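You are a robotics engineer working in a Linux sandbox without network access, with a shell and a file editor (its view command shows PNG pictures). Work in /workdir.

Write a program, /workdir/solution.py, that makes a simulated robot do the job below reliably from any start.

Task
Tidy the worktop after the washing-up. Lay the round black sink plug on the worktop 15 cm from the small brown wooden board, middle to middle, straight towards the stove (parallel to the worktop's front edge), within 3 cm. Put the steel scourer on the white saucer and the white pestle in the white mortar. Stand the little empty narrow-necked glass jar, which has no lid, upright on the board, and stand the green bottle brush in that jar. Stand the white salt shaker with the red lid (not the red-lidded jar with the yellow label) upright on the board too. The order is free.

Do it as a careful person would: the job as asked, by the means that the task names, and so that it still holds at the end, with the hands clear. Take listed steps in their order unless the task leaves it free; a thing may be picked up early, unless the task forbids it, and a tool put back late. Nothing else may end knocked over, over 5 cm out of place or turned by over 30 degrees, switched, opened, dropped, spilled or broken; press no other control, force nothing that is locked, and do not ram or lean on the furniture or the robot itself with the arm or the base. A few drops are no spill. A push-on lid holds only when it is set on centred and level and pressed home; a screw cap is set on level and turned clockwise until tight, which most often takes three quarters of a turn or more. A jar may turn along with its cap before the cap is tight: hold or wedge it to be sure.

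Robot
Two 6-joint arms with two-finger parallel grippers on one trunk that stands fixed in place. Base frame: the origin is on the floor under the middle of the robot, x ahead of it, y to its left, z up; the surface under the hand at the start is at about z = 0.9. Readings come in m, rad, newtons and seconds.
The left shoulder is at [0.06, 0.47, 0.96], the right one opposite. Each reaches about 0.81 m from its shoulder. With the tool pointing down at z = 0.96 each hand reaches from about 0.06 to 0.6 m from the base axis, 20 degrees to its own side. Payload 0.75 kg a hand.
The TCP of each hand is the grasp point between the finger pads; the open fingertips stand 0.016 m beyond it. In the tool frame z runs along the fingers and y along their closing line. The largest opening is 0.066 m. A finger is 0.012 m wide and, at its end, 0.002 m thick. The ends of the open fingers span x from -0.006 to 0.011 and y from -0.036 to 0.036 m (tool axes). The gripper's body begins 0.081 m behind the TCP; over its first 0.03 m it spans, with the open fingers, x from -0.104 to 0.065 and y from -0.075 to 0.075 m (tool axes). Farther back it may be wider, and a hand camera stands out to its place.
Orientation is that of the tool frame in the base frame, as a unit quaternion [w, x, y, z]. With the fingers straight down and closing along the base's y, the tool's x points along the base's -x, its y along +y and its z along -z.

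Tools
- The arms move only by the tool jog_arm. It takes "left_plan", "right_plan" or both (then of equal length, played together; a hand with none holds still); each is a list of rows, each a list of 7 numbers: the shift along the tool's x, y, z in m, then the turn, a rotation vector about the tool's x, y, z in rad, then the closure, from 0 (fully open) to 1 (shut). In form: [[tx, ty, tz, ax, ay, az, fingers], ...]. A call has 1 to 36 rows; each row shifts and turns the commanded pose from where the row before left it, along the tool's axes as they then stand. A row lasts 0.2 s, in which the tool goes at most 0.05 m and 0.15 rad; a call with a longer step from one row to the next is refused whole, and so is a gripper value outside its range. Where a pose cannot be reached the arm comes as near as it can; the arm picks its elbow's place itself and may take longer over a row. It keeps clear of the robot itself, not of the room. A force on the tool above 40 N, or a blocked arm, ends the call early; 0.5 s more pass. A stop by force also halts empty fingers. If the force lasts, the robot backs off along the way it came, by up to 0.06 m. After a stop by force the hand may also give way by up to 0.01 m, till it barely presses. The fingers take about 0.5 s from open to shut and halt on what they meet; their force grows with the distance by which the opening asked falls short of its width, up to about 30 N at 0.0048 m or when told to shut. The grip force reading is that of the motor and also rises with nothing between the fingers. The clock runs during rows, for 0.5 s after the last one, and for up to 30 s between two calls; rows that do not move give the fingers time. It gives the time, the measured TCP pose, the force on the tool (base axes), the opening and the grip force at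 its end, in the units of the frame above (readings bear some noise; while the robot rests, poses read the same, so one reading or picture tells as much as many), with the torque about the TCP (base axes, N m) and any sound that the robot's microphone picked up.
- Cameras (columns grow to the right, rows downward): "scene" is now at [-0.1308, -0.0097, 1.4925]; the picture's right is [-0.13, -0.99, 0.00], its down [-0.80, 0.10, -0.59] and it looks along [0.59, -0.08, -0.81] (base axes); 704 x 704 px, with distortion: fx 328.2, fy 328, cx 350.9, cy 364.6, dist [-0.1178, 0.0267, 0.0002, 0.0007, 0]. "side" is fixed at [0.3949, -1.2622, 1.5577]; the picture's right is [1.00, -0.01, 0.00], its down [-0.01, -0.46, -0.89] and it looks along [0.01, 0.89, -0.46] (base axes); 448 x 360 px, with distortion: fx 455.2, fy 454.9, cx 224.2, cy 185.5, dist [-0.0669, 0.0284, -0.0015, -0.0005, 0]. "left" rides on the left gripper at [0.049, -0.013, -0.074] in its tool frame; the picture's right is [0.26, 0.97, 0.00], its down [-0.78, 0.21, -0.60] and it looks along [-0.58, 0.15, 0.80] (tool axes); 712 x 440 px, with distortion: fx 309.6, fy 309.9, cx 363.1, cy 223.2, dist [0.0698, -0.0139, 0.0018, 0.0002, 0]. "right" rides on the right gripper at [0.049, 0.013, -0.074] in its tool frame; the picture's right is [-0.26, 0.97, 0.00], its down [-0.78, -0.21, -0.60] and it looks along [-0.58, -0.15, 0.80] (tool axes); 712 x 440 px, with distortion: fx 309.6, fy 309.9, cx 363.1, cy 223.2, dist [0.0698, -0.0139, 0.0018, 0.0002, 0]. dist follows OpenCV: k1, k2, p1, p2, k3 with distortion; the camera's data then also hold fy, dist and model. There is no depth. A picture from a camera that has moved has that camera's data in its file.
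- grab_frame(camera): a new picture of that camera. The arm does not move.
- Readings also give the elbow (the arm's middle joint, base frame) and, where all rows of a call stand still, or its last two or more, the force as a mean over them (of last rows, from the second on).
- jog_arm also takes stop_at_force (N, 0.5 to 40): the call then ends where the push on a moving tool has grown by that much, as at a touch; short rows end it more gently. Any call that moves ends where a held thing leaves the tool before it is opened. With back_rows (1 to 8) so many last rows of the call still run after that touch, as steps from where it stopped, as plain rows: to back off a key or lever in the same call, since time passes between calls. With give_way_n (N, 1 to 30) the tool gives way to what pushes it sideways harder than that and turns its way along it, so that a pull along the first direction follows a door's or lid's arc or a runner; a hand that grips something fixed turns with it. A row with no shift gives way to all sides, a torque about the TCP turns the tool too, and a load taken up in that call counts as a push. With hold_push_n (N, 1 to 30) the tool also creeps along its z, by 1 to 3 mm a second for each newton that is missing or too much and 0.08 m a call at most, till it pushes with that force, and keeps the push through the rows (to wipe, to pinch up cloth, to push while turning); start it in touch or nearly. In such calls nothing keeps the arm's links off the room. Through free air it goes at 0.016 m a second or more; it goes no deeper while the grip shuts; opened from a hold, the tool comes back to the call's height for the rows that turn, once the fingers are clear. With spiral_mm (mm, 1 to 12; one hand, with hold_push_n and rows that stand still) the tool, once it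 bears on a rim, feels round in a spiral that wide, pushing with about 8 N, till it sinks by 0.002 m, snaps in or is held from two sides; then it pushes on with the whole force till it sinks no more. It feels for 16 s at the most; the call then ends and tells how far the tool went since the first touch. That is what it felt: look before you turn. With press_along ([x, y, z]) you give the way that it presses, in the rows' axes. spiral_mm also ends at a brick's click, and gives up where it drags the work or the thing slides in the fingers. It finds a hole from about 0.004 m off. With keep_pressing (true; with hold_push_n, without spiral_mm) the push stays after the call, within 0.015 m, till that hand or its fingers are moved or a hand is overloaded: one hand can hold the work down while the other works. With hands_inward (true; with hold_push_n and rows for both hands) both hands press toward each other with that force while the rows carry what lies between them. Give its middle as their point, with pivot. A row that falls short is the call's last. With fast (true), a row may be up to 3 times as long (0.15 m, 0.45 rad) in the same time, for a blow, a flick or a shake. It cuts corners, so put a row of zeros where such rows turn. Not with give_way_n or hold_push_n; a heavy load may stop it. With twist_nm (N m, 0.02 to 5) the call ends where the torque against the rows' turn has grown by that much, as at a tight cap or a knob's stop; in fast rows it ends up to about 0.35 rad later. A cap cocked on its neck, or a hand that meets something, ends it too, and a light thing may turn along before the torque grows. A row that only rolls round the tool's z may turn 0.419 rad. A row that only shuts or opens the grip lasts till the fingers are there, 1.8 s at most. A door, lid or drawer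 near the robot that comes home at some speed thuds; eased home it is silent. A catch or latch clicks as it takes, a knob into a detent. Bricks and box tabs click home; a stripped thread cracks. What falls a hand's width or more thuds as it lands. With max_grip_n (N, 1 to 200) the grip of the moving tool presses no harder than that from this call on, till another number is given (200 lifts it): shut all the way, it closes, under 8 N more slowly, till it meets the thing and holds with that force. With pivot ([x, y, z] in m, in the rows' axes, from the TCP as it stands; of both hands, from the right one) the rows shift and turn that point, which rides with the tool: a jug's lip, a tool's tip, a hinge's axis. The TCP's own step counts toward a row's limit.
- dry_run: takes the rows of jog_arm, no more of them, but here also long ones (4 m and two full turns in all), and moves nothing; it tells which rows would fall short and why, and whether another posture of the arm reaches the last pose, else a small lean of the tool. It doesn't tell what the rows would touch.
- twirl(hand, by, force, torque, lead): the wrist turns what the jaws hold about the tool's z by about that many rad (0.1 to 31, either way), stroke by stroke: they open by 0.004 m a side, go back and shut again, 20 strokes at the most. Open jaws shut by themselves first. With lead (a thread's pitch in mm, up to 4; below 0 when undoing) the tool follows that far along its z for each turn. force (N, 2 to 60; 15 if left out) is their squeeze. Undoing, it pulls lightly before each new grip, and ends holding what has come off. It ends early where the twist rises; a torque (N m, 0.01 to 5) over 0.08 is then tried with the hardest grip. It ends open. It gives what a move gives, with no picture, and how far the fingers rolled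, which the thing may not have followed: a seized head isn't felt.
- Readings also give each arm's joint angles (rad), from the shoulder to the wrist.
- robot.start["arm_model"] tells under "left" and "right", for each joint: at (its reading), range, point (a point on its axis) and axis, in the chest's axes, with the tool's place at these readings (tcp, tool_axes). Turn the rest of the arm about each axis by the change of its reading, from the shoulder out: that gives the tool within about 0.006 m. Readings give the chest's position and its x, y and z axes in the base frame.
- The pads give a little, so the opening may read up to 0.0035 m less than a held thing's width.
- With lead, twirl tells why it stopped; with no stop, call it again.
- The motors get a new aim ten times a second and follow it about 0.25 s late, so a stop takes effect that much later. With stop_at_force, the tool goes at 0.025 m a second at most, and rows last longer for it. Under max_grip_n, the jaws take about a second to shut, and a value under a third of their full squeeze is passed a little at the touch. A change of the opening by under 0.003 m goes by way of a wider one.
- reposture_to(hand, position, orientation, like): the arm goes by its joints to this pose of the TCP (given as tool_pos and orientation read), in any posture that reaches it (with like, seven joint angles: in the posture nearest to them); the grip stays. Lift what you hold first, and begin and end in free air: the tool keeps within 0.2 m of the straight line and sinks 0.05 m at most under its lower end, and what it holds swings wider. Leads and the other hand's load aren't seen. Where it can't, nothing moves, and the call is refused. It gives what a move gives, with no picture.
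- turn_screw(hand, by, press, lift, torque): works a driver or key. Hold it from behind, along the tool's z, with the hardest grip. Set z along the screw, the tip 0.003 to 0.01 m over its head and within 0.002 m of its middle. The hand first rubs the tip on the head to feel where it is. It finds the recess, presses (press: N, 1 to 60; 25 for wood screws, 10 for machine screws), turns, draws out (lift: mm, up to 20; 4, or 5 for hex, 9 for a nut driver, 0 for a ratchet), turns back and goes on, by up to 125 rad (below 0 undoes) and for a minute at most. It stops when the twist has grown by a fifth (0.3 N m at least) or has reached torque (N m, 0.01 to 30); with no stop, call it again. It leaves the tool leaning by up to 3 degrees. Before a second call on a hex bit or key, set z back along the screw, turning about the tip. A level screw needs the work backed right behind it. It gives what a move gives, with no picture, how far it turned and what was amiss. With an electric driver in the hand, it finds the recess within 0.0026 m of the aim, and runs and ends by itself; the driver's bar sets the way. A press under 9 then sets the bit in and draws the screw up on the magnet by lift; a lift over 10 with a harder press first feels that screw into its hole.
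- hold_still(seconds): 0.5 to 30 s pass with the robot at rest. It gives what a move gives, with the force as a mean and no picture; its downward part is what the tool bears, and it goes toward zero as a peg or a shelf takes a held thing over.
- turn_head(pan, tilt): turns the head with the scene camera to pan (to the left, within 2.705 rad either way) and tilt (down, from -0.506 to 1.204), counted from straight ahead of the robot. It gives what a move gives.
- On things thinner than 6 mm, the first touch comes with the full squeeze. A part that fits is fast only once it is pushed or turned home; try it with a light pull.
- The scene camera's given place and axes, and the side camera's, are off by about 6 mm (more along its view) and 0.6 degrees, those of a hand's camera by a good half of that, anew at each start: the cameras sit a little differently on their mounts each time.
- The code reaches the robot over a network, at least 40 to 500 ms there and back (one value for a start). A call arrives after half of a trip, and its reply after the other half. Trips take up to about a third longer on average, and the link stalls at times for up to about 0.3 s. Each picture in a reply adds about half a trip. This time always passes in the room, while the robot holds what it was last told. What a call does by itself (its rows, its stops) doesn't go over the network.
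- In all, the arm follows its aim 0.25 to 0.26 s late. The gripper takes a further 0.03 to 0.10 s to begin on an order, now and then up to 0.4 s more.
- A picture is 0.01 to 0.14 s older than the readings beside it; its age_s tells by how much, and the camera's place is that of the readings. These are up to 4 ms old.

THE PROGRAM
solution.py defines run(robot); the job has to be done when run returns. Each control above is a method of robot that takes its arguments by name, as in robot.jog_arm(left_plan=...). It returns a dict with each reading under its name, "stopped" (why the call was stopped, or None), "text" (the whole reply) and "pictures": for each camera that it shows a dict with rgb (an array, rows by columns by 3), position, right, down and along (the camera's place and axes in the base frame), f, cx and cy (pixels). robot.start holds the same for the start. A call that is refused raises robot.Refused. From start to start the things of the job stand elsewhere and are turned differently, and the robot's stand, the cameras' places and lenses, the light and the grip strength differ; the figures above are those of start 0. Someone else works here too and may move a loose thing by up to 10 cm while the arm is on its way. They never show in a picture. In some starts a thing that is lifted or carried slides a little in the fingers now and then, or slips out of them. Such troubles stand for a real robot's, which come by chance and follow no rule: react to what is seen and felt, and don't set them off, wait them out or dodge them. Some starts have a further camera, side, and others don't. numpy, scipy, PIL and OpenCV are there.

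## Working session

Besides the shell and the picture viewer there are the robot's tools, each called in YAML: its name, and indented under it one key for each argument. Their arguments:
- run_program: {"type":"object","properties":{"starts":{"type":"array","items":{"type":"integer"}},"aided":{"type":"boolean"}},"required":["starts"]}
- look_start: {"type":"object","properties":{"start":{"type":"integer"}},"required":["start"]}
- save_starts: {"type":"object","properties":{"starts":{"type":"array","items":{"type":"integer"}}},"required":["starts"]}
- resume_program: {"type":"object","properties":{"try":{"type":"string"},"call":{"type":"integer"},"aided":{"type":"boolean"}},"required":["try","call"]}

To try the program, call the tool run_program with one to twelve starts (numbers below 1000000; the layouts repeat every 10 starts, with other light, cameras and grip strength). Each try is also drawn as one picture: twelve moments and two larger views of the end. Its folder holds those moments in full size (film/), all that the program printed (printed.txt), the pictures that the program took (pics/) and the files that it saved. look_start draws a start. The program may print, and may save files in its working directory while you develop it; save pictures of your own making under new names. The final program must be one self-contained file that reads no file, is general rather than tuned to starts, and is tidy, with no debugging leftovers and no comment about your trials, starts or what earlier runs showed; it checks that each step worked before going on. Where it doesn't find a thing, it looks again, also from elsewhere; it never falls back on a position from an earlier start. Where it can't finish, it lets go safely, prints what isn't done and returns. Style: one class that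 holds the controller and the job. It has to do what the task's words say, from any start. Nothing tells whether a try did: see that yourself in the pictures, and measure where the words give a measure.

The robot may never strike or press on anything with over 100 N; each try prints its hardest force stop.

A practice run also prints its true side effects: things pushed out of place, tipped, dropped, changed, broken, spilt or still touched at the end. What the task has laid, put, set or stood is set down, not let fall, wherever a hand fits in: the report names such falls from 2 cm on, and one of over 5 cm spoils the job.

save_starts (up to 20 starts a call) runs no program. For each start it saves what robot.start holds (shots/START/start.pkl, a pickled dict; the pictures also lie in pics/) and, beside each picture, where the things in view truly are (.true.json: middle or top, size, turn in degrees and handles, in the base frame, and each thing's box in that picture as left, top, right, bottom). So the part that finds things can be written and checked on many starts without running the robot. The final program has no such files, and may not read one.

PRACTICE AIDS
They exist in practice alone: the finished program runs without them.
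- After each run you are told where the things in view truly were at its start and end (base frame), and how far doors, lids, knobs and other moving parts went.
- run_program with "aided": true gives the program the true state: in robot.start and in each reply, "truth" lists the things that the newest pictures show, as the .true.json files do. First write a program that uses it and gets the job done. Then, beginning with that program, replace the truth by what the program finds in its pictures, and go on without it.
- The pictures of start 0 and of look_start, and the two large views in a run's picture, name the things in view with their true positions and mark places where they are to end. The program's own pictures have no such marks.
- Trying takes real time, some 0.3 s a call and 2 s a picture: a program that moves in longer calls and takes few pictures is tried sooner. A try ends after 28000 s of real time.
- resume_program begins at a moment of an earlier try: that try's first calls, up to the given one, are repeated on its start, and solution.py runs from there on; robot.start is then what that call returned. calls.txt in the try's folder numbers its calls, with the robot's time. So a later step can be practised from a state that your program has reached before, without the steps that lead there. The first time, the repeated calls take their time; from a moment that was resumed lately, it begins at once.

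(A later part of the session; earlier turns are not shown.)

```bash
cd /workdir; wc -l src/*.py; cat src/a_head.py src/b_motion.py
```

```text
  125 src/a_head.py
  272 src/b_motion.py
  270 src/c_vision.py
  164 src/c_wfind.py
   47 src/c_xcalib.py
  151 src/d_plan.py
   57 src/e_job.py
 1086 total
"""Tidies the worktop after the washing-up with a two-armed robot."""
from types import SimpleNamespace as Record

import cv2
import numpy as np
from scipy.spatial.transform import Rotation


class Tidier:
    """The controller and the job. Lengths are in m, angles in rad, places in the base frame.

    A thing is known by its foot (the middle of its underside) and its axis (from foot to top).
    A pose is a position and a 3 x 3 matrix whose columns are the tool's axes.
    """

    UP = np.array([0.0, 0.0, 1.0])
    WORKTOP = 0.9
    BOARD = np.array([0.17, 0.12, 0.012])
    PLUG_DISTANCE = 0.15
    ORDER = ("scourer", "plug", "pestle", "shaker", "jar", "brush")
    HOSTS = {"scourer": "saucer", "pestle": "mortar", "brush": "jar"}
    FLOORS = {"saucer": 0.008, "mortar": 0.012, "jar": 0.005}
    STANDOFF, LIFT, RETREAT = 0.1, 0.025, 0.075

    # The things in the order of searching: the least score of a true match, and the step of the search.
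    SOUGHT = {"board": (0.45, 0.014), "kettle": (0.33, 0.012), "plug": (0.4, 0.006), "shaker": (0.25, 0.006),
              "spice jar": (0.3, 0.006), "saucer": (0.35, 0.008), "mortar": (0.3, 0.008), "brush": (0.3, 0.012),
              "scourer": (0.3, 0.006), "jar": (0.22, 0.005), "pestle": (0.33, 0.005)}

    # Outlines of the round things, as (radius, height) from the foot upwards.
    PROFILES = {
        "plug": [(0.022, 0), (0.025, 0.009), (0.0055, 0.0095), (0.0055, 0.024)],
        "scourer": [(0.012, 0.001), (0.025, 0.006), (0.031, 0.015), (0.025, 0.025), (0.012, 0.031)],
        "pestle": [(0.008, 0), (0.014, 0.005), (0.016, 0.015), (0.012, 0.04), (0.0095, 0.1),
                   (0.011, 0.118), (0.005, 0.125)],
        "jar": [(0.0215, 0), (0.0215, 0.052), (0.013, 0.072), (0.013, 0.092)],
        "shaker": [(0.024, 0.002), (0.024, 0.08), (0.021, 0.092), (0.023, 0.093), (0.023, 0.115)],
        "brush": [(0.0045, 0), (0.0045, 0.16), (0.008, 0.162), (0.008, 0.19)],
        "saucer": [(0.04, 0), (0.075, 0.02)],
        "mortar": [(0.035, 0), (0.056, 0.028), (0.06, 0.067)],
        "spice jar": [(0.025, 0.002), (0.025, 0.08), (0.021, 0.098), (0.024, 0.099), (0.024, 0.12)],
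        "kettle": [(0.078, 0.022), (0.06, 0.235)],
    }

    INNER_RINGS = {"mortar": [(0.053, 0.067)], "saucer": [(0.046, 0.013)], "jar": [(0.0105, 0.092)]}
    CREASES = {"mortar": 0.7, "saucer": 1.0, "jar": 0.5, "shaker": 0.3, "spice jar": 0.3}
    TALL = ("pestle", "jar", "shaker", "brush")

    # Colours of the things: the colour, the factor left when it is missing, the angles round the axis
    # (from the camera's side) at which it is tested, and (radius, height) where it is and is not.
    FRONT, ROUND = (-0.6, 0, 0.6), (0, 1.05, 2.1, 3.15, 4.2, 5.25)
    COLOURS = {
        "plug": [("dark", 0, ROUND, [(0.01, 0.009), (0.019, 0.009)], [(0.04, 0.008)])],
        "scourer": [("speckled", 0, ROUND, [(0.008, 0.025), (0.02, 0.02)], [(0.048, 0.012)])],
        "pestle": [("white", 0, FRONT, [(0.014, 0.025), (0.011, 0.055), (0.01, 0.08), (0.01, 0.11)], [])],
        "jar": [("white", 0, FRONT, [(0.0215, 0.015), (0.0215, 0.045), (0.013, 0.08)], []),
                ("glass", 0.4, FRONT, [(0.0215, 0.01), (0.0215, 0.025), (0.0215, 0.04), (0.019, 0.056)],
                 [(0.032, 0.005), (0.032, 0.02), (0.032, 0.035)])],
        "shaker": [("red", 0, FRONT, [(0.023, 0.099), (0.023, 0.109)], []),
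                   ("white", 0.1, FRONT, [(0.024, 0.028), (0.024, 0.042), (0.024, 0.056)], [])],
        "spice jar": [("red", 0.2, FRONT, [(0.024, 0.104), (0.024, 0.114)], []),
                      ("yellow", 0, FRONT, [(0.025, 0.025), (0.025, 0.04), (0.025, 0.055)], [])],
        "brush": [("green", 0, (0,), [(0.002, z) for z in np.linspace(0.004, 0.155, 14)],
                   [(0.001, -0.008), (0.001, 0.172), (0.001, 0.182), (0.014, 0.04), (0.014, 0.12)])],
        "saucer": [("white", 0, ROUND, [(0.03, 0.008), (0.06, 0.016)], [])],
        "mortar": [("white", 0, ROUND, [(0.048, 0.06), (0.057, 0.067)], [])],
        "kettle": [("white", 0, FRONT, [(0.073, 0.06), (0.068, 0.13), (0.062, 0.2)], [])],
        "board": [("brown", 0, (0.6, 2.54, 3.74, 5.68), [(0.03, 0.012), (0.06, 0.012), (0.09, 0.012)], [(0.135, 0.006)])],
    }

    # How a thing is gripped: the height of the grip above its foot, how far beyond the TCP that
    # point lies, its width there, the opening on the way in, and the least, best and largest tilt.
    GRIPS = {
        "plug": Record(height=0.0195, depth=0.008, width=0.011, opening=0.04, tilts=(0.0, 0.3, 0.7)),
        "scourer": Record(height=0.015, depth=0.005, width=0.054, opening=0.066, tilts=(0.0, 0.3, 0.7)),
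        "pestle": Record(height=0.098, depth=-0.004, width=0.019, opening=0.066, tilts=(0.5, 0.8, 1.3)),
        "jar": Record(height=0.045, depth=-0.004, width=0.043, opening=0.066, tilts=(0.5, 0.75, 1.1)),
        "shaker": Record(height=0.064, depth=-0.004, width=0.048, opening=0.066, tilts=(0.6, 0.85, 1.3)),
        "brush": Record(height=0.125, depth=0.011, width=0.009, opening=0.04, tilts=(1.55, 1.65, 1.85)),
    }

    # The arms: links, the upper arm's built-in bend, joint ranges with a margin.
    SHOULDERS = {"left": np.array([0.06, 0.47, 0.96]), "right": np.array([0.06, -0.47, 0.96])}
    UPPER_ARM, FOREARM, HAND, BEND = 0.3059, 0.3, 0.1997, 0.196
    LOWEST = np.array([-2.5, -1.7, 0.53, -1.35, -1.7, -2.85])
    HIGHEST = np.array([2.5, 1.15, 2.95, 1.35, 2.12, 2.85])
    FULL_OPENING = 0.066

    # Balls (x, y, z, radius) in the tool frame that cover the gripper, and one finger from its pad.
    BODY_BALLS = np.array(
        [(x, y, -0.087, 0.015) for x in (-0.02, 0.02) for y in (-0.062, -0.03, 0, 0.03, 0.062)]
        + [(0.053, -0.008, -0.078, 0.014), (0.053, 0.008, -0.078, 0.014), (-0.055, 0, -0.115, 0.024),
           (-0.083, 0, -0.11, 0.027), (0, 0, -0.115, 0.03), (0, 0, -0.15, 0.033), (0, 0, -0.195, 0.033)])
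    FINGER_BALLS = np.array(
        [(0.002, 0.001, 0.011, 0.005), (0.002, 0.004, -0.004, 0.008), (-0.008, 0.008, -0.024, 0.01),
         (0.008, 0.008, -0.024, 0.01), (-0.016, 0.014, -0.046, 0.014), (0.014, 0.014, -0.046, 0.014),
         (0, 0.016, -0.066, 0.018)])

    FINGER_CORNERS = np.array(
        [(x, y, 0.0153) for x in (-0.0015, 0.009) for y in (-0.0005, 0.002)]
        + [(x, y, -0.046) for x in (-0.026, 0.026) for y in (0.002, 0.024)] + [(0.028, y, -0.062) for y in (0, 0.029)])
    FINGERTIP_EDGES = np.array([[(-0.0088, 0.0018, -0.0069), (-0.001, -0.0004, 0.0151)],
                                [(-0.001, -0.0004, 0.0151), (0.0086, -0.0004, 0.0151)],
                                [(0.0086, 0.0018, 0.0151), (0.0142, 0.0074, -0.0069)]])

    class Setback(Exception):
        """A step did not work out; the job looks again and plans anew."""

    def __init__(self, robot):
        self.robot = robot
        self.reading = robot.start
        self.random = np.random.default_rng(0)
        self.things = {}
        self.along_edge = np.array([0.0, -1.0, 0.0])
        self.front = None
        self.scene_offset = np.zeros(3)
        self.headroom = 0.0
        self.doubts = []
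        self.disturbed = set()
        self.hands = {}
        for side in self.SHOULDERS:
            self.hands[side] = Record(side=side, shoulder=self.SHOULDERS[side], wrist_errors=np.zeros(3),
                                      mount=np.zeros(3), closure=0.0, load=None, close_in=False)
            self.hands[side].aim = self.read_pose(self.hands[side])

    # ------------------------------------------------------------------ geometry

    @staticmethod
    def turn(axis, angle):
        """Matrices that turn by the angle (or angles) about the axis."""
        vectors = np.multiply.outer(angle, np.asarray(axis, float))
        return Rotation.from_rotvec(vectors.reshape(-1, 3)).as_matrix().reshape(vectors.shape + (3,))

    @staticmethod
    def unit(vector):
        return vector / (np.linalg.norm(vector, axis=-1, keepdims=True) + 1e-12)

    def axes(self, heading, tilt, roll=0.0):
        """The tool's axes when it leans from straight down by tilt, towards heading."""
        return self.turn(self.UP, heading) @ self.turn((0, 1, 0), np.pi - tilt) @ self.turn(self.UP, roll)

    @staticmethod
    def bearing(hand, point):
        return np.arctan2(point[..., 1] - hand.shoulder[1], point[..., 0] - hand.shoulder[0])

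    def joints(self, hand, position, axes):
        """Joint angles, wrist and elbow for poses; poses out of reach get a straight elbow."""
        wrist = position - self.HAND * axes[..., 2]
        reach = wrist - hand.shoulder
        pan = self.bearing(hand, wrist)
        a, b = self.UPPER_ARM, self.FOREARM
        bend = np.arccos(np.clip(((reach ** 2).sum(-1) - a * a - b * b) / (2 * a * b), -1, 1))
        lean = (np.arctan2(np.hypot(reach[..., 0], reach[..., 1]), reach[..., 2])
                - np.arctan2(b * np.sin(bend), a + b * np.cos(bend)))
        outward = np.stack([np.cos(pan), np.sin(pan), 0 * pan], -1)
        elbow = hand.shoulder + a * (np.sin(lean)[..., None] * outward + np.cos(lean)[..., None] * self.UP)
        rest = np.swapaxes(self.turn(self.UP, pan) @ self.turn((0, 1, 0), lean + bend), -1, -2) @ axes
        ahead, aside = rest[..., 0, 2], rest[..., 1, 2]
        twist = np.arctan(aside * ahead / (ahead ** 2 + 1e-6))
        pitch = np.arctan2(ahead * np.cos(twist) + aside * np.sin(twist), rest[..., 2, 2])
        across = -np.sin(twist)[..., None] * rest[..., 0, :] + np.cos(twist)[..., None] * rest[..., 1, :]
        roll = np.arctan2(across[..., 0], across[..., 1])
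        angles = np.stack([pan, lean - self.BEND, bend + self.BEND, twist, pitch, roll], -1)
        return angles, wrist, elbow

    def twist(self, hand, position, axes, changes):
        """How the tool turns in the base frame when the wrist's three joints change a little."""
        angles, wrist, elbow = self.joints(hand, position, axes)
        hinge = np.sin(angles[..., 5:]) * axes[..., 0] + np.cos(angles[..., 5:]) * axes[..., 1]
        return Rotation.from_rotvec(changes @ np.stack([self.unit(wrist - elbow), hinge, axes[..., 2]], -2)).as_matrix()

    def cylinders(self, name, thing):
        """Cylinders (foot, axis, radius, height) that cover a thing."""
        if name == "board":
            return [(thing.foot + shift * thing.long_side, self.UP, 0.066, self.BOARD[2])
                    for shift in (-0.032, 0.032)]
        radius, height = np.max(self.PROFILES[name], axis=0)
        if name == "kettle":
            handle = thing.foot + 0.08 * self.along_edge - 0.05 * np.cross(self.UP, self.along_edge)
            return [(thing.foot, self.UP, radius, height + 0.035), (thing.foot, self.UP, 0.095, 0.028),
                    (handle, self.UP, 0.065, height)]
        if name == "jar":
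            return [(thing.foot, thing.axis, radius, 0.064), (thing.foot, thing.axis, 0.014, height)]
        if name == "pestle":
            return [(thing.foot, thing.axis, radius, 0.04), (thing.foot, thing.axis, 0.012, height)]
        if name == "plug":
            return [(thing.foot, thing.axis, radius, 0.01), (thing.foot, thing.axis, 0.006, height)]
        return [(thing.foot, thing.axis, radius, height)]

    def gap_to_things(self, centres, radii, skip=()):
        """The least gap between balls (last two dimensions) and the known things."""
        gap = np.full(centres.shape[:-2], 1.0)
        for name, thing in self.things.items():
            if name in skip:
                continue
            for foot, axis, radius, height in self.cylinders(name, thing):
                offset = centres - foot
                along = offset @ axis
                beside = np.sqrt(np.maximum(np.einsum("...i,...i", offset, offset) - along ** 2, 0)) - radius
                beyond = np.maximum(along - height, -along)
                inside = np.minimum(np.maximum(beside, beyond), 0)
                distance = np.hypot(np.maximum(beside, 0), np.maximum(beyond, 0)) + inside
                gap = np.minimum(gap, (distance - radii).min(-1))
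        return gap

    def load_balls(self, load):
        """Balls in the tool frame that cover a held thing, without reaching past its ends."""
        radius, height = np.max(self.PROFILES[load.name], axis=0)
        if height > 2 * radius:
            steps = np.linspace(radius, height - radius, min(9, int(height / radius)))
            return np.array([(*(load.foot + step * load.axis), radius) for step in steps])
        first = self.unit(np.cross(load.axis, (0.3, 1, 0.1)))
        ring = self.turn(load.axis, np.arange(6) * np.pi / 3) @ first * (radius - height / 2)
        return np.c_[load.foot + load.axis * height / 2 + ring, np.full(6, height / 2)]

    def hand_balls(self, opening):
        finger = self.FINGER_BALLS + (0, opening / 2, 0, 0)
        return np.vstack([self.BODY_BALLS, finger, finger * (1, -1, 1, 1)])

    def assess(self, hand, position, axes, opening, load=None, skip=()):
        """For poses: the joint angles, and the least gap of arm, hand and load to anything else."""
        angles, wrist, elbow = self.joints(hand, position, axes)
        balls = self.hand_balls(opening)
        above_worktop = np.ones(len(balls))
        above_worktop[:len(self.BODY_BALLS)] = 0
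        if load is not None:
            balls = np.vstack([balls, self.load_balls(load)])
            above_worktop = np.r_[above_worktop, np.zeros(len(balls) - len(above_worktop))]
        centres = position[..., None, :] + balls[:, :3] @ np.swapaxes(axes, -1, -2)
        floor = (centres[..., 2] - balls[:, 3] - self.WORKTOP + 0.03 * above_worktop).min(-1) - self.headroom
        forearm = wrist[..., None, :] + np.linspace(0.15, 0.9, 5)[:, None] * (elbow - wrist)[..., None, :]
        centres = np.concatenate([centres, forearm], -2)
        gap = np.minimum(floor, self.gap_to_things(centres, np.r_[balls[:, 3], np.full(5, 0.045)], skip))
        in_range = ((angles > self.LOWEST) & (angles < self.HIGHEST)).all(-1)
        return angles, np.where(in_range, gap, -1.0)

    # ------------------------------------------------------------------ moving

    def call(self, control, **arguments):
        try:
            reply = getattr(self.robot, control)(**arguments)
        except self.robot.Refused as refusal:
            raise self.Setback(f"{control} was refused: {refusal}") from refusal
        if "left_tool_pos" in reply:
            self.reading = reply
        return reply

    def read_pose(self, hand):
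        """The pose of the hand as its motors report it."""
        w, x, y, z = self.reading[hand.side + "_orientation"]
        return np.array(self.reading[hand.side + "_tool_pos"]), Rotation.from_quat([x, y, z, w]).as_matrix()

    def pose(self, hand):
        """The pose of the hand with the measured errors of its wrist's joints put right."""
        position, axes = self.read_pose(hand)
        return position, self.twist(hand, position, axes, hand.wrist_errors) @ axes

    def width(self, hand):
        return self.reading[hand.side + "_width"]

    def play(self, hand, poses, speed, **options):
        """Leads the commanded pose through the poses, at most speed m a row."""
        position, axes = hand.aim
        rows = []
        for next_position, next_axes in poses:
            shift = next_position - position
            rotation = Rotation.from_matrix(axes.T @ next_axes).as_rotvec()
            count = int(np.ceil(max(np.linalg.norm(shift) / speed, np.linalg.norm(rotation) / 0.14, 1)))
            for _ in range(count):
                rows.append([*map(float, axes.T @ shift / count), *map(float, rotation / count), hand.closure])
                axes = axes @ Rotation.from_rotvec(rotation / count).as_matrix()
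            position = next_position
        for first in range(0, len(rows), 36):
            reply = self.call("jog_arm", **{hand.side + "_plan": rows[first:first + 36]}, **options)
            if reply["stopped"]:
                hand.aim = self.read_pose(hand)
                raise self.Setback(f"the {hand.side} arm was stopped: {reply['stopped']}")
        hand.aim = position, axes

    def go(self, hand, position, axes, speed=0.012, tolerance=0.0015, tries=3):
        """Goes straight to a pose nearby, and makes up for where the soft joints come to rest."""
        for attempt in range(tries):
            now, now_axes = self.pose(hand)
            miss = position - now
            skew = Rotation.from_matrix(axes @ now_axes.T).as_rotvec()
            if attempt and np.linalg.norm(miss) < tolerance and np.linalg.norm(skew) < 0.02:
                break
            if attempt:
                miss *= min(1.0, 0.008 / (np.linalg.norm(miss) + 1e-9))
            aim_axes = Rotation.from_rotvec(skew * (0.6 if attempt else 1)).as_matrix() @ hand.aim[1]
            if np.linalg.norm(skew) < 0.012:
                aim_axes = hand.aim[1]
            self.play(hand, [(hand.aim[0] + miss, aim_axes)], speed)

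    def shift(self, hand, vector, speed=0.012):
        self.play(hand, [(hand.aim[0] + vector, hand.aim[1])], speed)

    def touch_down(self, hand, direction, most):
        """Advances in small steps until the tool no longer follows, then eases the push."""
        step, places = 0.003, [self.pose(hand)[0] @ direction]
        for _ in range(int(most / step)):
            self.shift(hand, step * direction)
            places.append(self.pose(hand)[0] @ direction)
            if len(places) > 3 and places[-1] - places[-3] < 0.8 * step:
                self.shift(hand, -step * direction)
                return

    def set_fingers(self, hand, opening, rows=1):
        closures = np.linspace(hand.closure, 1 - opening / self.FULL_OPENING, rows + 1)[1:].clip(0, 1)
        hand.closure = float(closures[-1])
        self.call("jog_arm", **{hand.side + "_plan": [[0] * 6 + [float(c)] for c in closures]})

    def blend(self, hand, points, frames, share):
        """Poses along legs from way point to way point; the tool turns along with the arm."""
        own = Rotation.from_matrix((self.turn(self.UP, -self.bearing(hand, points)) @ frames).reshape(-1, 3, 3))
        index = np.arange(len(own)).reshape(points.shape[:-1])
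        begin, end = index[..., :-1].ravel(), index[..., 1:].ravel()
        turns = (own[begin].inv() * own[end]).as_rotvec()[:, None] * share[:, None]
        turned = own[np.repeat(begin, len(share))] * Rotation.from_rotvec(turns.reshape(-1, 3))
        position = points[..., :-1, None, :] + share[:, None] * np.diff(points, axis=-2)[..., None, :]
        position = position.reshape(*points.shape[:-2], -1, 3)
        axes = turned.as_matrix().reshape(position.shape + (3,))
        return position, self.turn(self.UP, self.bearing(hand, position)) @ axes

    def route(self, hand, start, goal, opening, load):
        """A short and clear way between two poses, as way points with their tool axes."""
        ends = np.array([start[0], goal[0]])
        end_axes = np.array([start[1], goal[1]])
        end_gap = self.assess(hand, ends, end_axes, opening, load)[1]
        least = min(0.008, max(end_gap.min(), -0.015) - 0.003)
        heading = self.bearing(hand, ends)
        outward = np.stack([np.cos(heading), np.sin(heading), 0 * heading], -1)
        own = self.turn(self.UP, -heading) @ end_axes
        keep_upright = load is not None and (end_axes @ load.axis)[:, 2].min() > 0.94
        best, best_cost, count, polished = None, np.inf, 120, 0
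        for attempt in range(20):
            draw = self.random.random((count, 2, 6))
            draw[0] = (0, 0, 0.5, 0, 0, 0)
            if best is not None:
                draw = np.clip(best[2] + self.random.normal(0, 0.1, draw.shape), 0, 1)
            back, rise, aside, early, neutral, tilt = np.moveaxis(draw, -1, 0)
            via = ends + (0.3 * rise ** 1.5)[..., None] * self.UP - (0.28 * back ** 2)[..., None] * outward
            via += (0.8 * (aside - 0.5) ** 3)[..., None] * np.cross(self.UP, outward)
            via += (0.4 * early ** 2)[..., None] * (ends[::-1] - ends) * (1, 1, 0)
            via_own = np.broadcast_to(own, (count, 2, 3, 3))
            if not keep_upright:
                in_plane = self.axes(0, np.clip(2.4 * tilt - 0.3, 0, 1.65))
                via_own = np.where((neutral > 0.4)[..., None, None], in_plane, via_own)
            via_axes = self.turn(self.UP, self.bearing(hand, via)) @ via_own
            points = np.insert(np.tile(ends, (count, 1, 1)), [1, 1], via, axis=1)
            frames = np.insert(np.tile(end_axes, (count, 1, 1, 1)), [1, 1], via_axes, axis=1)
            position, axes = self.blend(hand, points, frames, np.linspace(0, 1, 14))
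            angles, gap = self.assess(hand, position, axes, opening, load)
            steps = np.abs(np.diff(angles, axis=1))
            lengths = np.linalg.norm(np.diff(position, axis=1), axis=-1)
            tight = (np.maximum(0.035 - gap[:, 1:], 0) / 0.01) ** 2
            cost = lengths.sum(1) + 0.06 * steps.sum((1, 2)) + (tight * (3 * lengths + 0.004)).sum(1)
            if load is not None:
                cost += 1.5 * (position[..., 2].max(1) - self.WORKTOP)
                cost += 8 * np.maximum(self.front + 0.06 - position[..., 0], 0).max(1)
            cost[(gap[:, 1:].min(1) < least) | (steps.max((1, 2)) > 0.45)] = np.inf
            pick = cost.argmin()
            polished += best is not None
            if cost[pick] < best_cost:
                best, best_cost = (points[pick], frames[pick], draw[pick]), cost[pick]
            if polished >= (2 if load is None else 4):
                break
        if best is None:
            raise self.Setback(f"there is no clear way for the {hand.side} arm")
        return best[:2]

    def travel(self, hand, position, axes):
        """Goes round everything known to a pose in free air."""
        opening = self.width(hand)
        points, frames = self.route(hand, self.pose(hand), (position, axes), opening, hand.load)
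        path, path_axes = self.blend(hand, points, frames, np.linspace(0, 1, 60))
        angles = self.joints(hand, path, path_axes)[0]
        speed, rate = (0.035, 0.13) if hand.load is None else (0.022, 0.1)
        turned = Rotation.from_matrix(np.swapaxes(path_axes[:-1], 1, 2) @ path_axes[1:]).magnitude()
        effort = np.maximum(np.linalg.norm(np.diff(path, axis=0), axis=1) / speed,
                            np.maximum(np.abs(np.diff(angles, axis=0)).max(1), turned) / rate)
        clock = np.r_[0, np.cumsum(effort + 1e-6)]
        ticks = np.arange(1, np.ceil(clock[-1]) + 3)
        pace = np.cumsum(np.minimum(np.minimum(ticks, ticks[::-1]) / 3, 1))
        chosen = np.searchsorted(clock, pace / pace[-1] * clock[-1]).clip(0, len(path) - 1)
        path_axes = self.twist(hand, path, path_axes, -hand.wrist_errors) @ path_axes
        self.play(hand, [(path[i], path_axes[i]) for i in chosen], 0.049)
        if np.linalg.norm(self.pose(hand)[0] - position) > 0.035:
            hand.aim = self.read_pose(hand)
            raise self.Setback(f"the {hand.side} arm did not arrive")

    def park(self, hand):
        """Takes the hand up and to its own side, out of the scene camera's view."""
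        position = hand.shoulder + (0.22, 0, 0.25)
        if np.linalg.norm(self.pose(hand)[0] - position) > 0.04:
            self.travel(hand, position, self.axes(0.0, 0.25))
```

```bash
cd /workdir; cat src/c_vision.py src/c_xcalib.py
```

```text
    # ------------------------------------------------------------------ pictures

    @staticmethod
    def project(view, points):
        """Pixel columns and rows of points; those behind or far beside the camera land outside."""
        local = (points - view.position.astype(points.dtype)) @ view.axes.T.astype(points.dtype)
        depth = np.maximum(local[..., 2], 1e-4)
        x, y = local[..., 0] / depth, local[..., 1] / depth
        k1, k2, p1, p2, _ = view.dist
        square = np.minimum(x * x + y * y, 2.5)
        scale = 1 + square * (k1 + k2 * square) + 2 * p1 * y.clip(-2, 2) + 2 * p2 * x.clip(-2, 2)
        return view.fx * (x * scale + p2 * square) + view.cx, view.fy * (y * scale + p1 * square) + view.cy

    def rays(self, view, pixels):
        matrix = np.array([[view.fx, 0, view.cx], [0, view.fy, view.cy], [0, 0, 1]])
        flat = cv2.undistortPoints(np.asarray(pixels, float).reshape(-1, 1, 2), matrix, np.array(view.dist))[:, 0]
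        return self.unit(np.c_[flat, np.ones(len(flat))] @ view.axes)

    def on_plane(self, view, pixels, height):
        rays = self.rays(view, pixels)
        return view.position + rays * ((height - view.position[2]) / np.minimum(rays[:, 2], -1e-3))[:, None]

    @staticmethod
    def sample(image, columns, rows):
        return cv2.remap(image, columns.astype(np.float32), rows.astype(np.float32), cv2.INTER_LINEAR)

    def cover(self, view, points):
        """Blanks the part of the picture that the hull of the points takes up."""
        points = points[self.unit(points - view.position) @ view.axes[2] > 0.3]
        if len(points):
            pixels = np.stack(self.project(view, points), -1)
            cv2.fillConvexPoly(view.free, cv2.convexHull(np.round(pixels).astype(np.int32)), 0)

    def cover_arm(self, view, hand):
        """Blanks what an arm hides in the picture."""
        position, axes = self.pose(hand)
        _, wrist, elbow = self.joints(hand, position, axes)
        balls = self.hand_balls(self.width(hand))
        centres = np.vstack([position + balls[:, :3] @ axes.T, np.linspace(wrist, elbow, 12),
                             np.linspace(elbow, hand.shoulder, 12)])
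        radii = np.r_[balls[:, 3] + 0.008, np.full(24, 0.04)]
        depths = (centres - view.position) @ view.axes[2]
        ahead = depths > 0.5 * np.linalg.norm(centres - view.position, axis=1)
        for column, row, radius in zip(*self.project(view, centres[ahead]), view.fx * radii[ahead] / depths[ahead]):
            cv2.circle(view.free, (int(column), int(row)), int(radius + 1), 0, -1)

    def look(self, camera):
        return self.make_view(self.call("grab_frame", camera=camera)["pictures"][camera], self.hands.get(camera))

    def make_view(self, picture, hand=None):
        """A picture with its camera's corrected pose, what the robot hides in it, its edges and colours."""
        axes = Rotation.from_matrix([picture["right"], picture["down"], picture["along"]]).as_matrix()
        view = Record(position=np.array(picture["position"], float), axes=axes, fx=picture["f"],
                      fy=picture.get("fy", picture["f"]), cx=picture["cx"], cy=picture["cy"],
                      dist=[float(k) for k in picture.get("dist", [0] * 5)], rgb=picture["rgb"])
        view.free = np.ones(view.rgb.shape[:2], np.float32)
        if hand:
            view.position, view.axes = self.in_tool(view, hand)
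            for side in (-1, 1):
                corners = (self.FINGER_CORNERS + (0, self.width(hand) / 2, 0)) * (1, side, 1)
                self.cover(view, np.linspace(corners[:, None], corners[None], 8).reshape(-1, 3))
            view.free = cv2.erode(view.free, np.ones((7, 7)))
            position, axes = self.pose(hand)
            view.position, view.axes = position + axes @ view.position, view.axes @ axes.T
        else:
            view.position += self.scene_offset
        for other in self.hands.values():
            if other is not hand:
                self.cover_arm(view, other)
        view.free[:3] = view.free[-3:] = view.free[:, :3] = view.free[:, -3:] = 0
        self.add_colours(view)
        self.add_edges(view)
        return view

    def in_tool(self, view, hand):
        """A hand camera's place and axes in its tool's frame."""
        position, axes = self.read_pose(hand)
        return axes.T @ (view.position - position) + hand.mount, view.axes @ axes

    def add_colours(self, view):
        """Maps from 0 to 1 of the colours that matter, judged against the white of the worktop."""
        smooth = cv2.GaussianBlur(view.rgb.astype(np.float32), (0, 0), 0.8) + 6
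        rows, columns = np.nonzero(view.free[::8, ::8])
        spots = self.on_plane(view, np.c_[columns, rows] * 8, self.WORKTOP)
        on_top = (np.abs(spots[:, 0] - 0.48) < 0.2) & (np.abs(spots[:, 1]) < 0.42)
        colours = smooth[::8, ::8][rows, columns][on_top if on_top.sum() > 60 else slice(None)]
        low, high = np.percentile(colours.min(1), (45, 85))
        view.white = np.median(colours[(colours.min(1) >= low) & (colours.min(1) <= high)], axis=0)
        red, green, blue = np.moveaxis(np.log(smooth / view.white), -1, 0)
        light = (red + green + blue) / 3
        spread = np.maximum(np.maximum(red, green), blue) - np.minimum(np.minimum(red, green), blue)

        def ramp(value, start, end):
            return np.clip((value - start) / (end - start), 0, 1)

        white = ramp(spread, 0.3, 0.16) * ramp(light, -1.25, -0.8)
        tint = cv2.GaussianBlur(white * np.clip(green - (red + blue) / 2, -0.04, 0.04), (0, 0), 1)
        grey = np.log(view.rgb.mean(2, dtype=np.float32) + 15)
        busy = cv2.GaussianBlur(np.abs(grey - cv2.medianBlur(grey, 5)), (0, 0), 2)
        view.maps = {
            "white": white,
            "dark": ramp(light, -0.7, -1.2) * ramp(spread, 0.8, 0.5),
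            "red": ramp(red - green, 0.25, 0.6) * ramp(blue - green, -0.3, -0.1),
            "yellow": ramp(green - blue, 0.2, 0.45) * ramp(red - green, 0.35, 0.2),
            "brown": ramp(red - green, 0.08, 0.2) * ramp(red - blue, 0.1, 0.25),
            "green": ramp(green - red, 0.15, 0.4) * ramp(blue - green, 0.1, -0.02),
            "glass": np.clip(tint / 0.025, -1, 1),
            "speckled": ramp(busy, 0.015, 0.05) * ramp(spread, 0.45, 0.3)}

    @staticmethod
    def add_edges(view):
        """Edge directions (as doubled angles, the longer the clearer) at three sharpnesses."""
        image = cv2.GaussianBlur(np.log(view.rgb.astype(np.float32) + 20), (0, 0), 0.7)
        light = image.mean(2, keepdims=True)
        image = light + 0.8 * cv2.GaussianBlur(image - light, (0, 0), 0.8)
        dx, dy = cv2.Scharr(image, -1, 1, 0), cv2.Scharr(image, -1, 0, 1)
        energy = (dx * dx + dy * dy).sum(2)
        direction = np.dstack([(dy * dy - dx * dx).sum(2), -2 * (dx * dy).sum(2)])
        bright = (view.free > 0) & (view.maps["white"] > 0.9)
        noise = 4 * np.percentile(energy[bright if bright.sum() > 500 else view.free > 0], 40) + 0.05
        soft = sum((cv2.GaussianBlur(slope, (0, 0), 2.2) ** 2).sum(2) for slope in (dx, dy))
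        crisp = np.clip((np.sqrt(energy / (soft + 1e-6)) - 1.05) / 0.5, 0, 1)
        weight = (energy + noise) ** -0.5
        energy, direction, noise = energy * weight, direction * (weight * crisp)[..., None], noise ** 0.5
        view.edges = [cv2.GaussianBlur(direction, (0, 0), sharp)
                      / (cv2.GaussianBlur(energy, (0, 0), wide) + floor * noise)[..., None].astype(np.float32)
                      for sharp, wide, floor in ((0.4, 1.3, 0.6), (1.3, 2.2, 0.5), (3.5, 4.5, 0.4))]

    # ------------------------------------------------------------------ matching shapes

    def own_axes(self, view, foot, axis):
        """For round things: the directions towards and across the camera, its distance and height."""
        offset = view.position.astype(np.float32) - foot
        height = (offset * axis).sum(-1, keepdims=True)
        towards = offset - height * axis
        distance = np.linalg.norm(towards, axis=-1, keepdims=True) + 1e-6
        return np.stack([towards / distance, np.cross(axis, towards / distance), axis], 1), distance, height

    def round_outline(self, name, distance, height):
        """Points, steps along the outline and weights for a round thing, in its own axes."""
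        profile = np.array(self.PROFILES[name], np.float32)
        steps = np.diff(profile, axis=0)
        lengths = np.linalg.norm(steps, axis=1)
        normals = np.vstack([(0, -1), steps[:, ::-1] * (1, -1) / lengths[:, None], (0, 1)]).astype(np.float32)
        spacing = (2 * lengths.sum() + 8 * profile[:, 0].max()) / 70
        parts = []
        for start, step, length, (out, up) in zip(profile, steps, lengths, normals[1:]):
            number = int(np.ceil(length / spacing))
            if out > 0.2:
                radius, level = (start + step * ((np.arange(number, dtype=np.float32) + 0.5) / number)[:, None]).T
                cos = (radius - up * (height - level) / out) / distance
                for side in (-1, 1):
                    sin = side * np.sqrt(np.maximum(1 - cos ** 2, 0))
                    parts.append((radius * cos, radius * sin, level, step[0] * cos / number,
                                  step[0] * sin / number, step[1] / number, np.abs(cos) < 1))
        rings = [(*point, below, above) for point, below, above in zip(profile, normals, normals[1:])
                 if below[0] * above[1] - below[1] * above[0] > 0.15]
        rings += [(*point, None, None) for point in self.INNER_RINGS.get(name, [])]
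        for radius, level, below, above in rings:
            number = max(int(2 * np.pi * radius / spacing), 6)
            angle = (np.arange(number, dtype=np.float32) + 0.5) * (2 * np.pi / number)
            cos, sin, arc = np.cos(angle), np.sin(angle), radius * 2 * np.pi / number
            if below is None:
                weight = 0.5 * (height > level) + 0 * cos
            else:
                first, second = (n[0] * (distance * cos - radius) + n[1] * (height - level) > 0 for n in (below, above))
                weight = (first ^ second) + (first & second) * self.CREASES.get(name, 0.0) * (below @ above < 0.5)
            parts.append((radius * cos, radius * sin, level, -arc * sin, arc * cos, 0, weight))
        table = np.concatenate([np.stack(np.broadcast_arrays(*part), -1, dtype=np.float32) for part in parts], 1)
        return table[..., :3], table[..., 3:6], table[..., 6]

    def board_outline(self, camera):
        """Points, steps along the outline and weights for the board with its rounded edges, in its own axes."""
        corners = np.array([(-1, -1, 0), (1, -1, 0), (1, 1, 0), (-1, 1, 0)]) * (self.BOARD / 2 - 0.001)
        sides = np.roll(corners, -1, 0) - corners
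        points = (corners[:, None] + sides[:, None] * np.linspace(0.08, 0.92, 12)[:, None]).reshape(-1, 3)
        steps = np.repeat(sides / 12, 12, axis=0)
        facing = ((camera[:, None] - points) * np.cross(steps, self.UP)).sum(-1) > 0
        points = np.vstack([points + level * self.UP for level in (0.001, self.BOARD[2] - 0.001)])
        return np.float32(points), np.float32(np.vstack([steps, steps])), np.hstack([facing, 1 - 0.4 * facing])

    def edge_match(self, view, points, steps, weight, level):
        """How well picture edges follow outlines (one to a row), and the share of them that is in view."""
        columns, rows = self.project(view, points)
        ahead = self.project(view, points + 0.1 * steps)
        du, dv = ahead[0] - columns, ahead[1] - rows
        length = np.hypot(du, dv) + 1e-6
        edges = self.sample(view.edges[level], columns, rows)
        match = (edges[..., 0] * (du * du - dv * dv) + edges[..., 1] * 2 * du * dv) / length ** 2
        weight = weight * np.minimum(length, 2 * np.median(length[0]) + 0.1)
        seen = weight * self.sample(view.free, columns, rows)
        total = weight.sum(1) + 1e-9
        return (match.clip(-0.3, 1.3) * seen).sum(1) / (seen.sum(1) + 0.12 * total), seen.sum(1) / total

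    def blob_match(self, view, points, weight):
        """How well outlines (one to a row) enclose a speckled patch."""
        middle = points.mean(1, keepdims=True)
        total = 0.0
        for scale, share in ((0.5, 1), (0.75, 1), (0.95, 1), (1.15, -1), (1.35, -1), (1.6, -1)):
            pixels = self.project(view, middle + scale * (points - middle))
            seen = weight * self.sample(view.free, *pixels)
            total += share * (self.sample(view.maps["speckled"], *pixels) * seen).sum(1) / (3 * seen.sum(1) + 1)
        return total

    def colour_match(self, view, name, foot, frames):
        """How well the colours on and round a thing agree with it, from 0 to 1."""
        agreement = 1.0
        for colour, least, spread, inside, outside in self.COLOURS[name]:
            values = []
            for spots in (inside, outside):
                radius, height = np.array(spots, np.float32).reshape(-1, 2).T
                local = np.stack(np.broadcast_arrays(*(np.outer(f(spread), radius) for f in (np.cos, np.sin)), height), -1)
                if spots is outside and name in self.TALL:
                    local = np.stack([(0 * radius, side * radius, height) for side in (-1, 1)]).swapaxes(1, 2)
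                if not len(spots):
                    values.append(0.0)
                    continue
                pixels = self.project(view, foot[:, None] + np.float32(local.reshape(-1, 3)) @ frames)
                seen = self.sample(view.free, *pixels)
                unseen = 0.5 if spots is inside else 0.0
                values.append(((self.sample(view.maps[colour], *pixels) * seen).sum(1) + 0.3 * unseen) / (seen.sum(1) + 0.3))
            agreement = agreement * (least + (1 - least) * np.clip(values[0] - values[1], 0, 1))
        return agreement

    def match(self, view, name, foot, axis, level):
        """Scores for a thing at many places. The board's axis is its long side."""
        foot, axis = np.float32(foot), np.float32(axis)
        if name == "board":
            frames = np.float32(np.stack([axis, np.cross(self.UP, axis), 0 * axis + self.UP], 1))
        else:
            frames, distance, height = self.own_axes(view, foot, axis)
        score = self.colour_match(view, name, foot, frames)
        worth = score >= min(0.12, score.max())
        foot, frames = foot[worth], frames[worth]
        if name == "board":
            points, steps, weight = self.board_outline(np.einsum("nij,nj->ni", frames, view.position - foot))
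        else:
            points, steps, weight = self.round_outline(name, distance[worth], height[worth])
        points = foot[:, None] + points @ frames
        fit, seen = self.edge_match(view, points, steps @ frames, weight, level)
        if name == "scourer":
            fit = self.blob_match(view, points, weight)
        score[worth] *= fit * np.minimum(seen / 0.25, 1)
        return np.where(worth, score, 0)

    def climb(self, score, row, spread, levels, count=160):
        """Improves a row of numbers by random trials that gather round the best; gives it with its score."""
        elite = max(count // 12, 6)
        weights = np.log(elite + 0.5) - np.log(np.arange(1, elite + 1))
        weights /= weights.sum()
        best, shape = row, np.diag(spread)
        for level in levels:
            draws = self.random.normal(size=(count, len(row)))
            trials = np.vstack([row + draws @ shape, row, best])
            values = score(trials, level)
            order = np.argsort(-values[:count])[:elite]
            best, row = trials[values.argmax()], weights @ trials[order]
            scatter = (weights * draws[order].T) @ draws[order]
            shape = np.linalg.cholesky(0.75 * scatter + 0.16 * np.eye(len(row))).T @ shape
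        return best, float(values.max())

    @staticmethod
    def peaks(values, rows, apart, count):
        """The indices of the highest values whose rows lie apart from each other."""
        order, chosen = np.argsort(-values)[:1500], []
        while len(order) and len(chosen) < count:
            chosen.append(order[0])
            order = order[np.linalg.norm(rows[order] - rows[order[0]], axis=1) > apart]
        return chosen

    # ------------------------------------------------------------------ calibration

    def fingertip_rating(self, hand, view):
        """A function that rates shifts of the hand's camera by the dark fingertips' outline in the view."""
        position, axes = self.pose(hand)
        light = cv2.GaussianBlur(np.log(view.rgb.mean(2, dtype=np.float32) + 20), (0, 0), 0.8)
        edges = self.FINGERTIP_EDGES + (0, self.width(hand) / 2, 0)
        edges = np.vstack([edges, edges[:, ::-1] * (1, -1, 1)])
        points = np.linspace(edges[:, 0], edges[:, 1], 12)[1:-1].reshape(-1, 3)
        steps = np.tile(edges[:, 1] - edges[:, 0], (10, 1))

        def rating(shifts, level):
            pixels, ahead = (np.array(self.project(view, position + (spots - shifts[:, None]) @ axes.T))
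                             for spots in (points, points + 0.01 * steps))
            outward = (ahead - pixels)[::-1] / np.linalg.norm(ahead - pixels, axis=0) * (1.2, 3, 8)[level]
            outward[1] *= -1
            return np.tanh(self.sample(light, *(pixels + outward)) - self.sample(light, *(pixels - outward))).mean(1)

        return rating

    def measure_mount(self, hand, ratings):
        """Finds how far the hand's camera sits from where it should."""
        fits = [self.climb(lambda shifts, level: sum(rating(shifts, level) for rating in ratings), np.zeros(3),
                           (0.004, 0.004, 0.004), (2, 2, 2, 1, 1, 1, 1, 0, 0, 0), 200) for _ in range(3)]
        hand.mount = hand.mount + max(fits, key=lambda fit: fit[1])[0]

    def measure_wrist(self, hand, view):
        """Finds the errors of the wrist's joints by the board; gives how far from its place the hand sees it."""
        board = self.things["board"]
        position, axes = self.pose(hand)
        frame = np.array([board.long_side, np.cross(self.UP, board.long_side), self.UP])
        points, steps, weight = self.board_outline((view.position - board.foot)[None] @ frame.T)
        spread = np.array([0.012, 0.012, 0.004, 0.04, 0.04, 0.04])

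        def rating(rows, level):
            back = self.twist(hand, position, axes, rows[:, 3:])
            outline = position + (board.foot + points @ frame + rows[:, None, :3] - position) @ back
            return (self.edge_match(view, np.float32(outline), np.float32(steps @ frame @ back), weight, level)[0]
                    - 0.012 * ((rows / spread) ** 2).sum(1))

        fits = [self.climb(rating, np.zeros(6), 0.8 * spread, (2,) * 5 + (1,) * 5 + (0,) * 5, 400) for _ in range(4)]
        row, score = max(fits, key=lambda fit: fit[1])
        if score < 0.55:
            raise self.Setback(f"the {hand.side} hand does not see the board where it was")
        hand.wrist_errors = hand.wrist_errors + row[3:]
        return row[:3]
```

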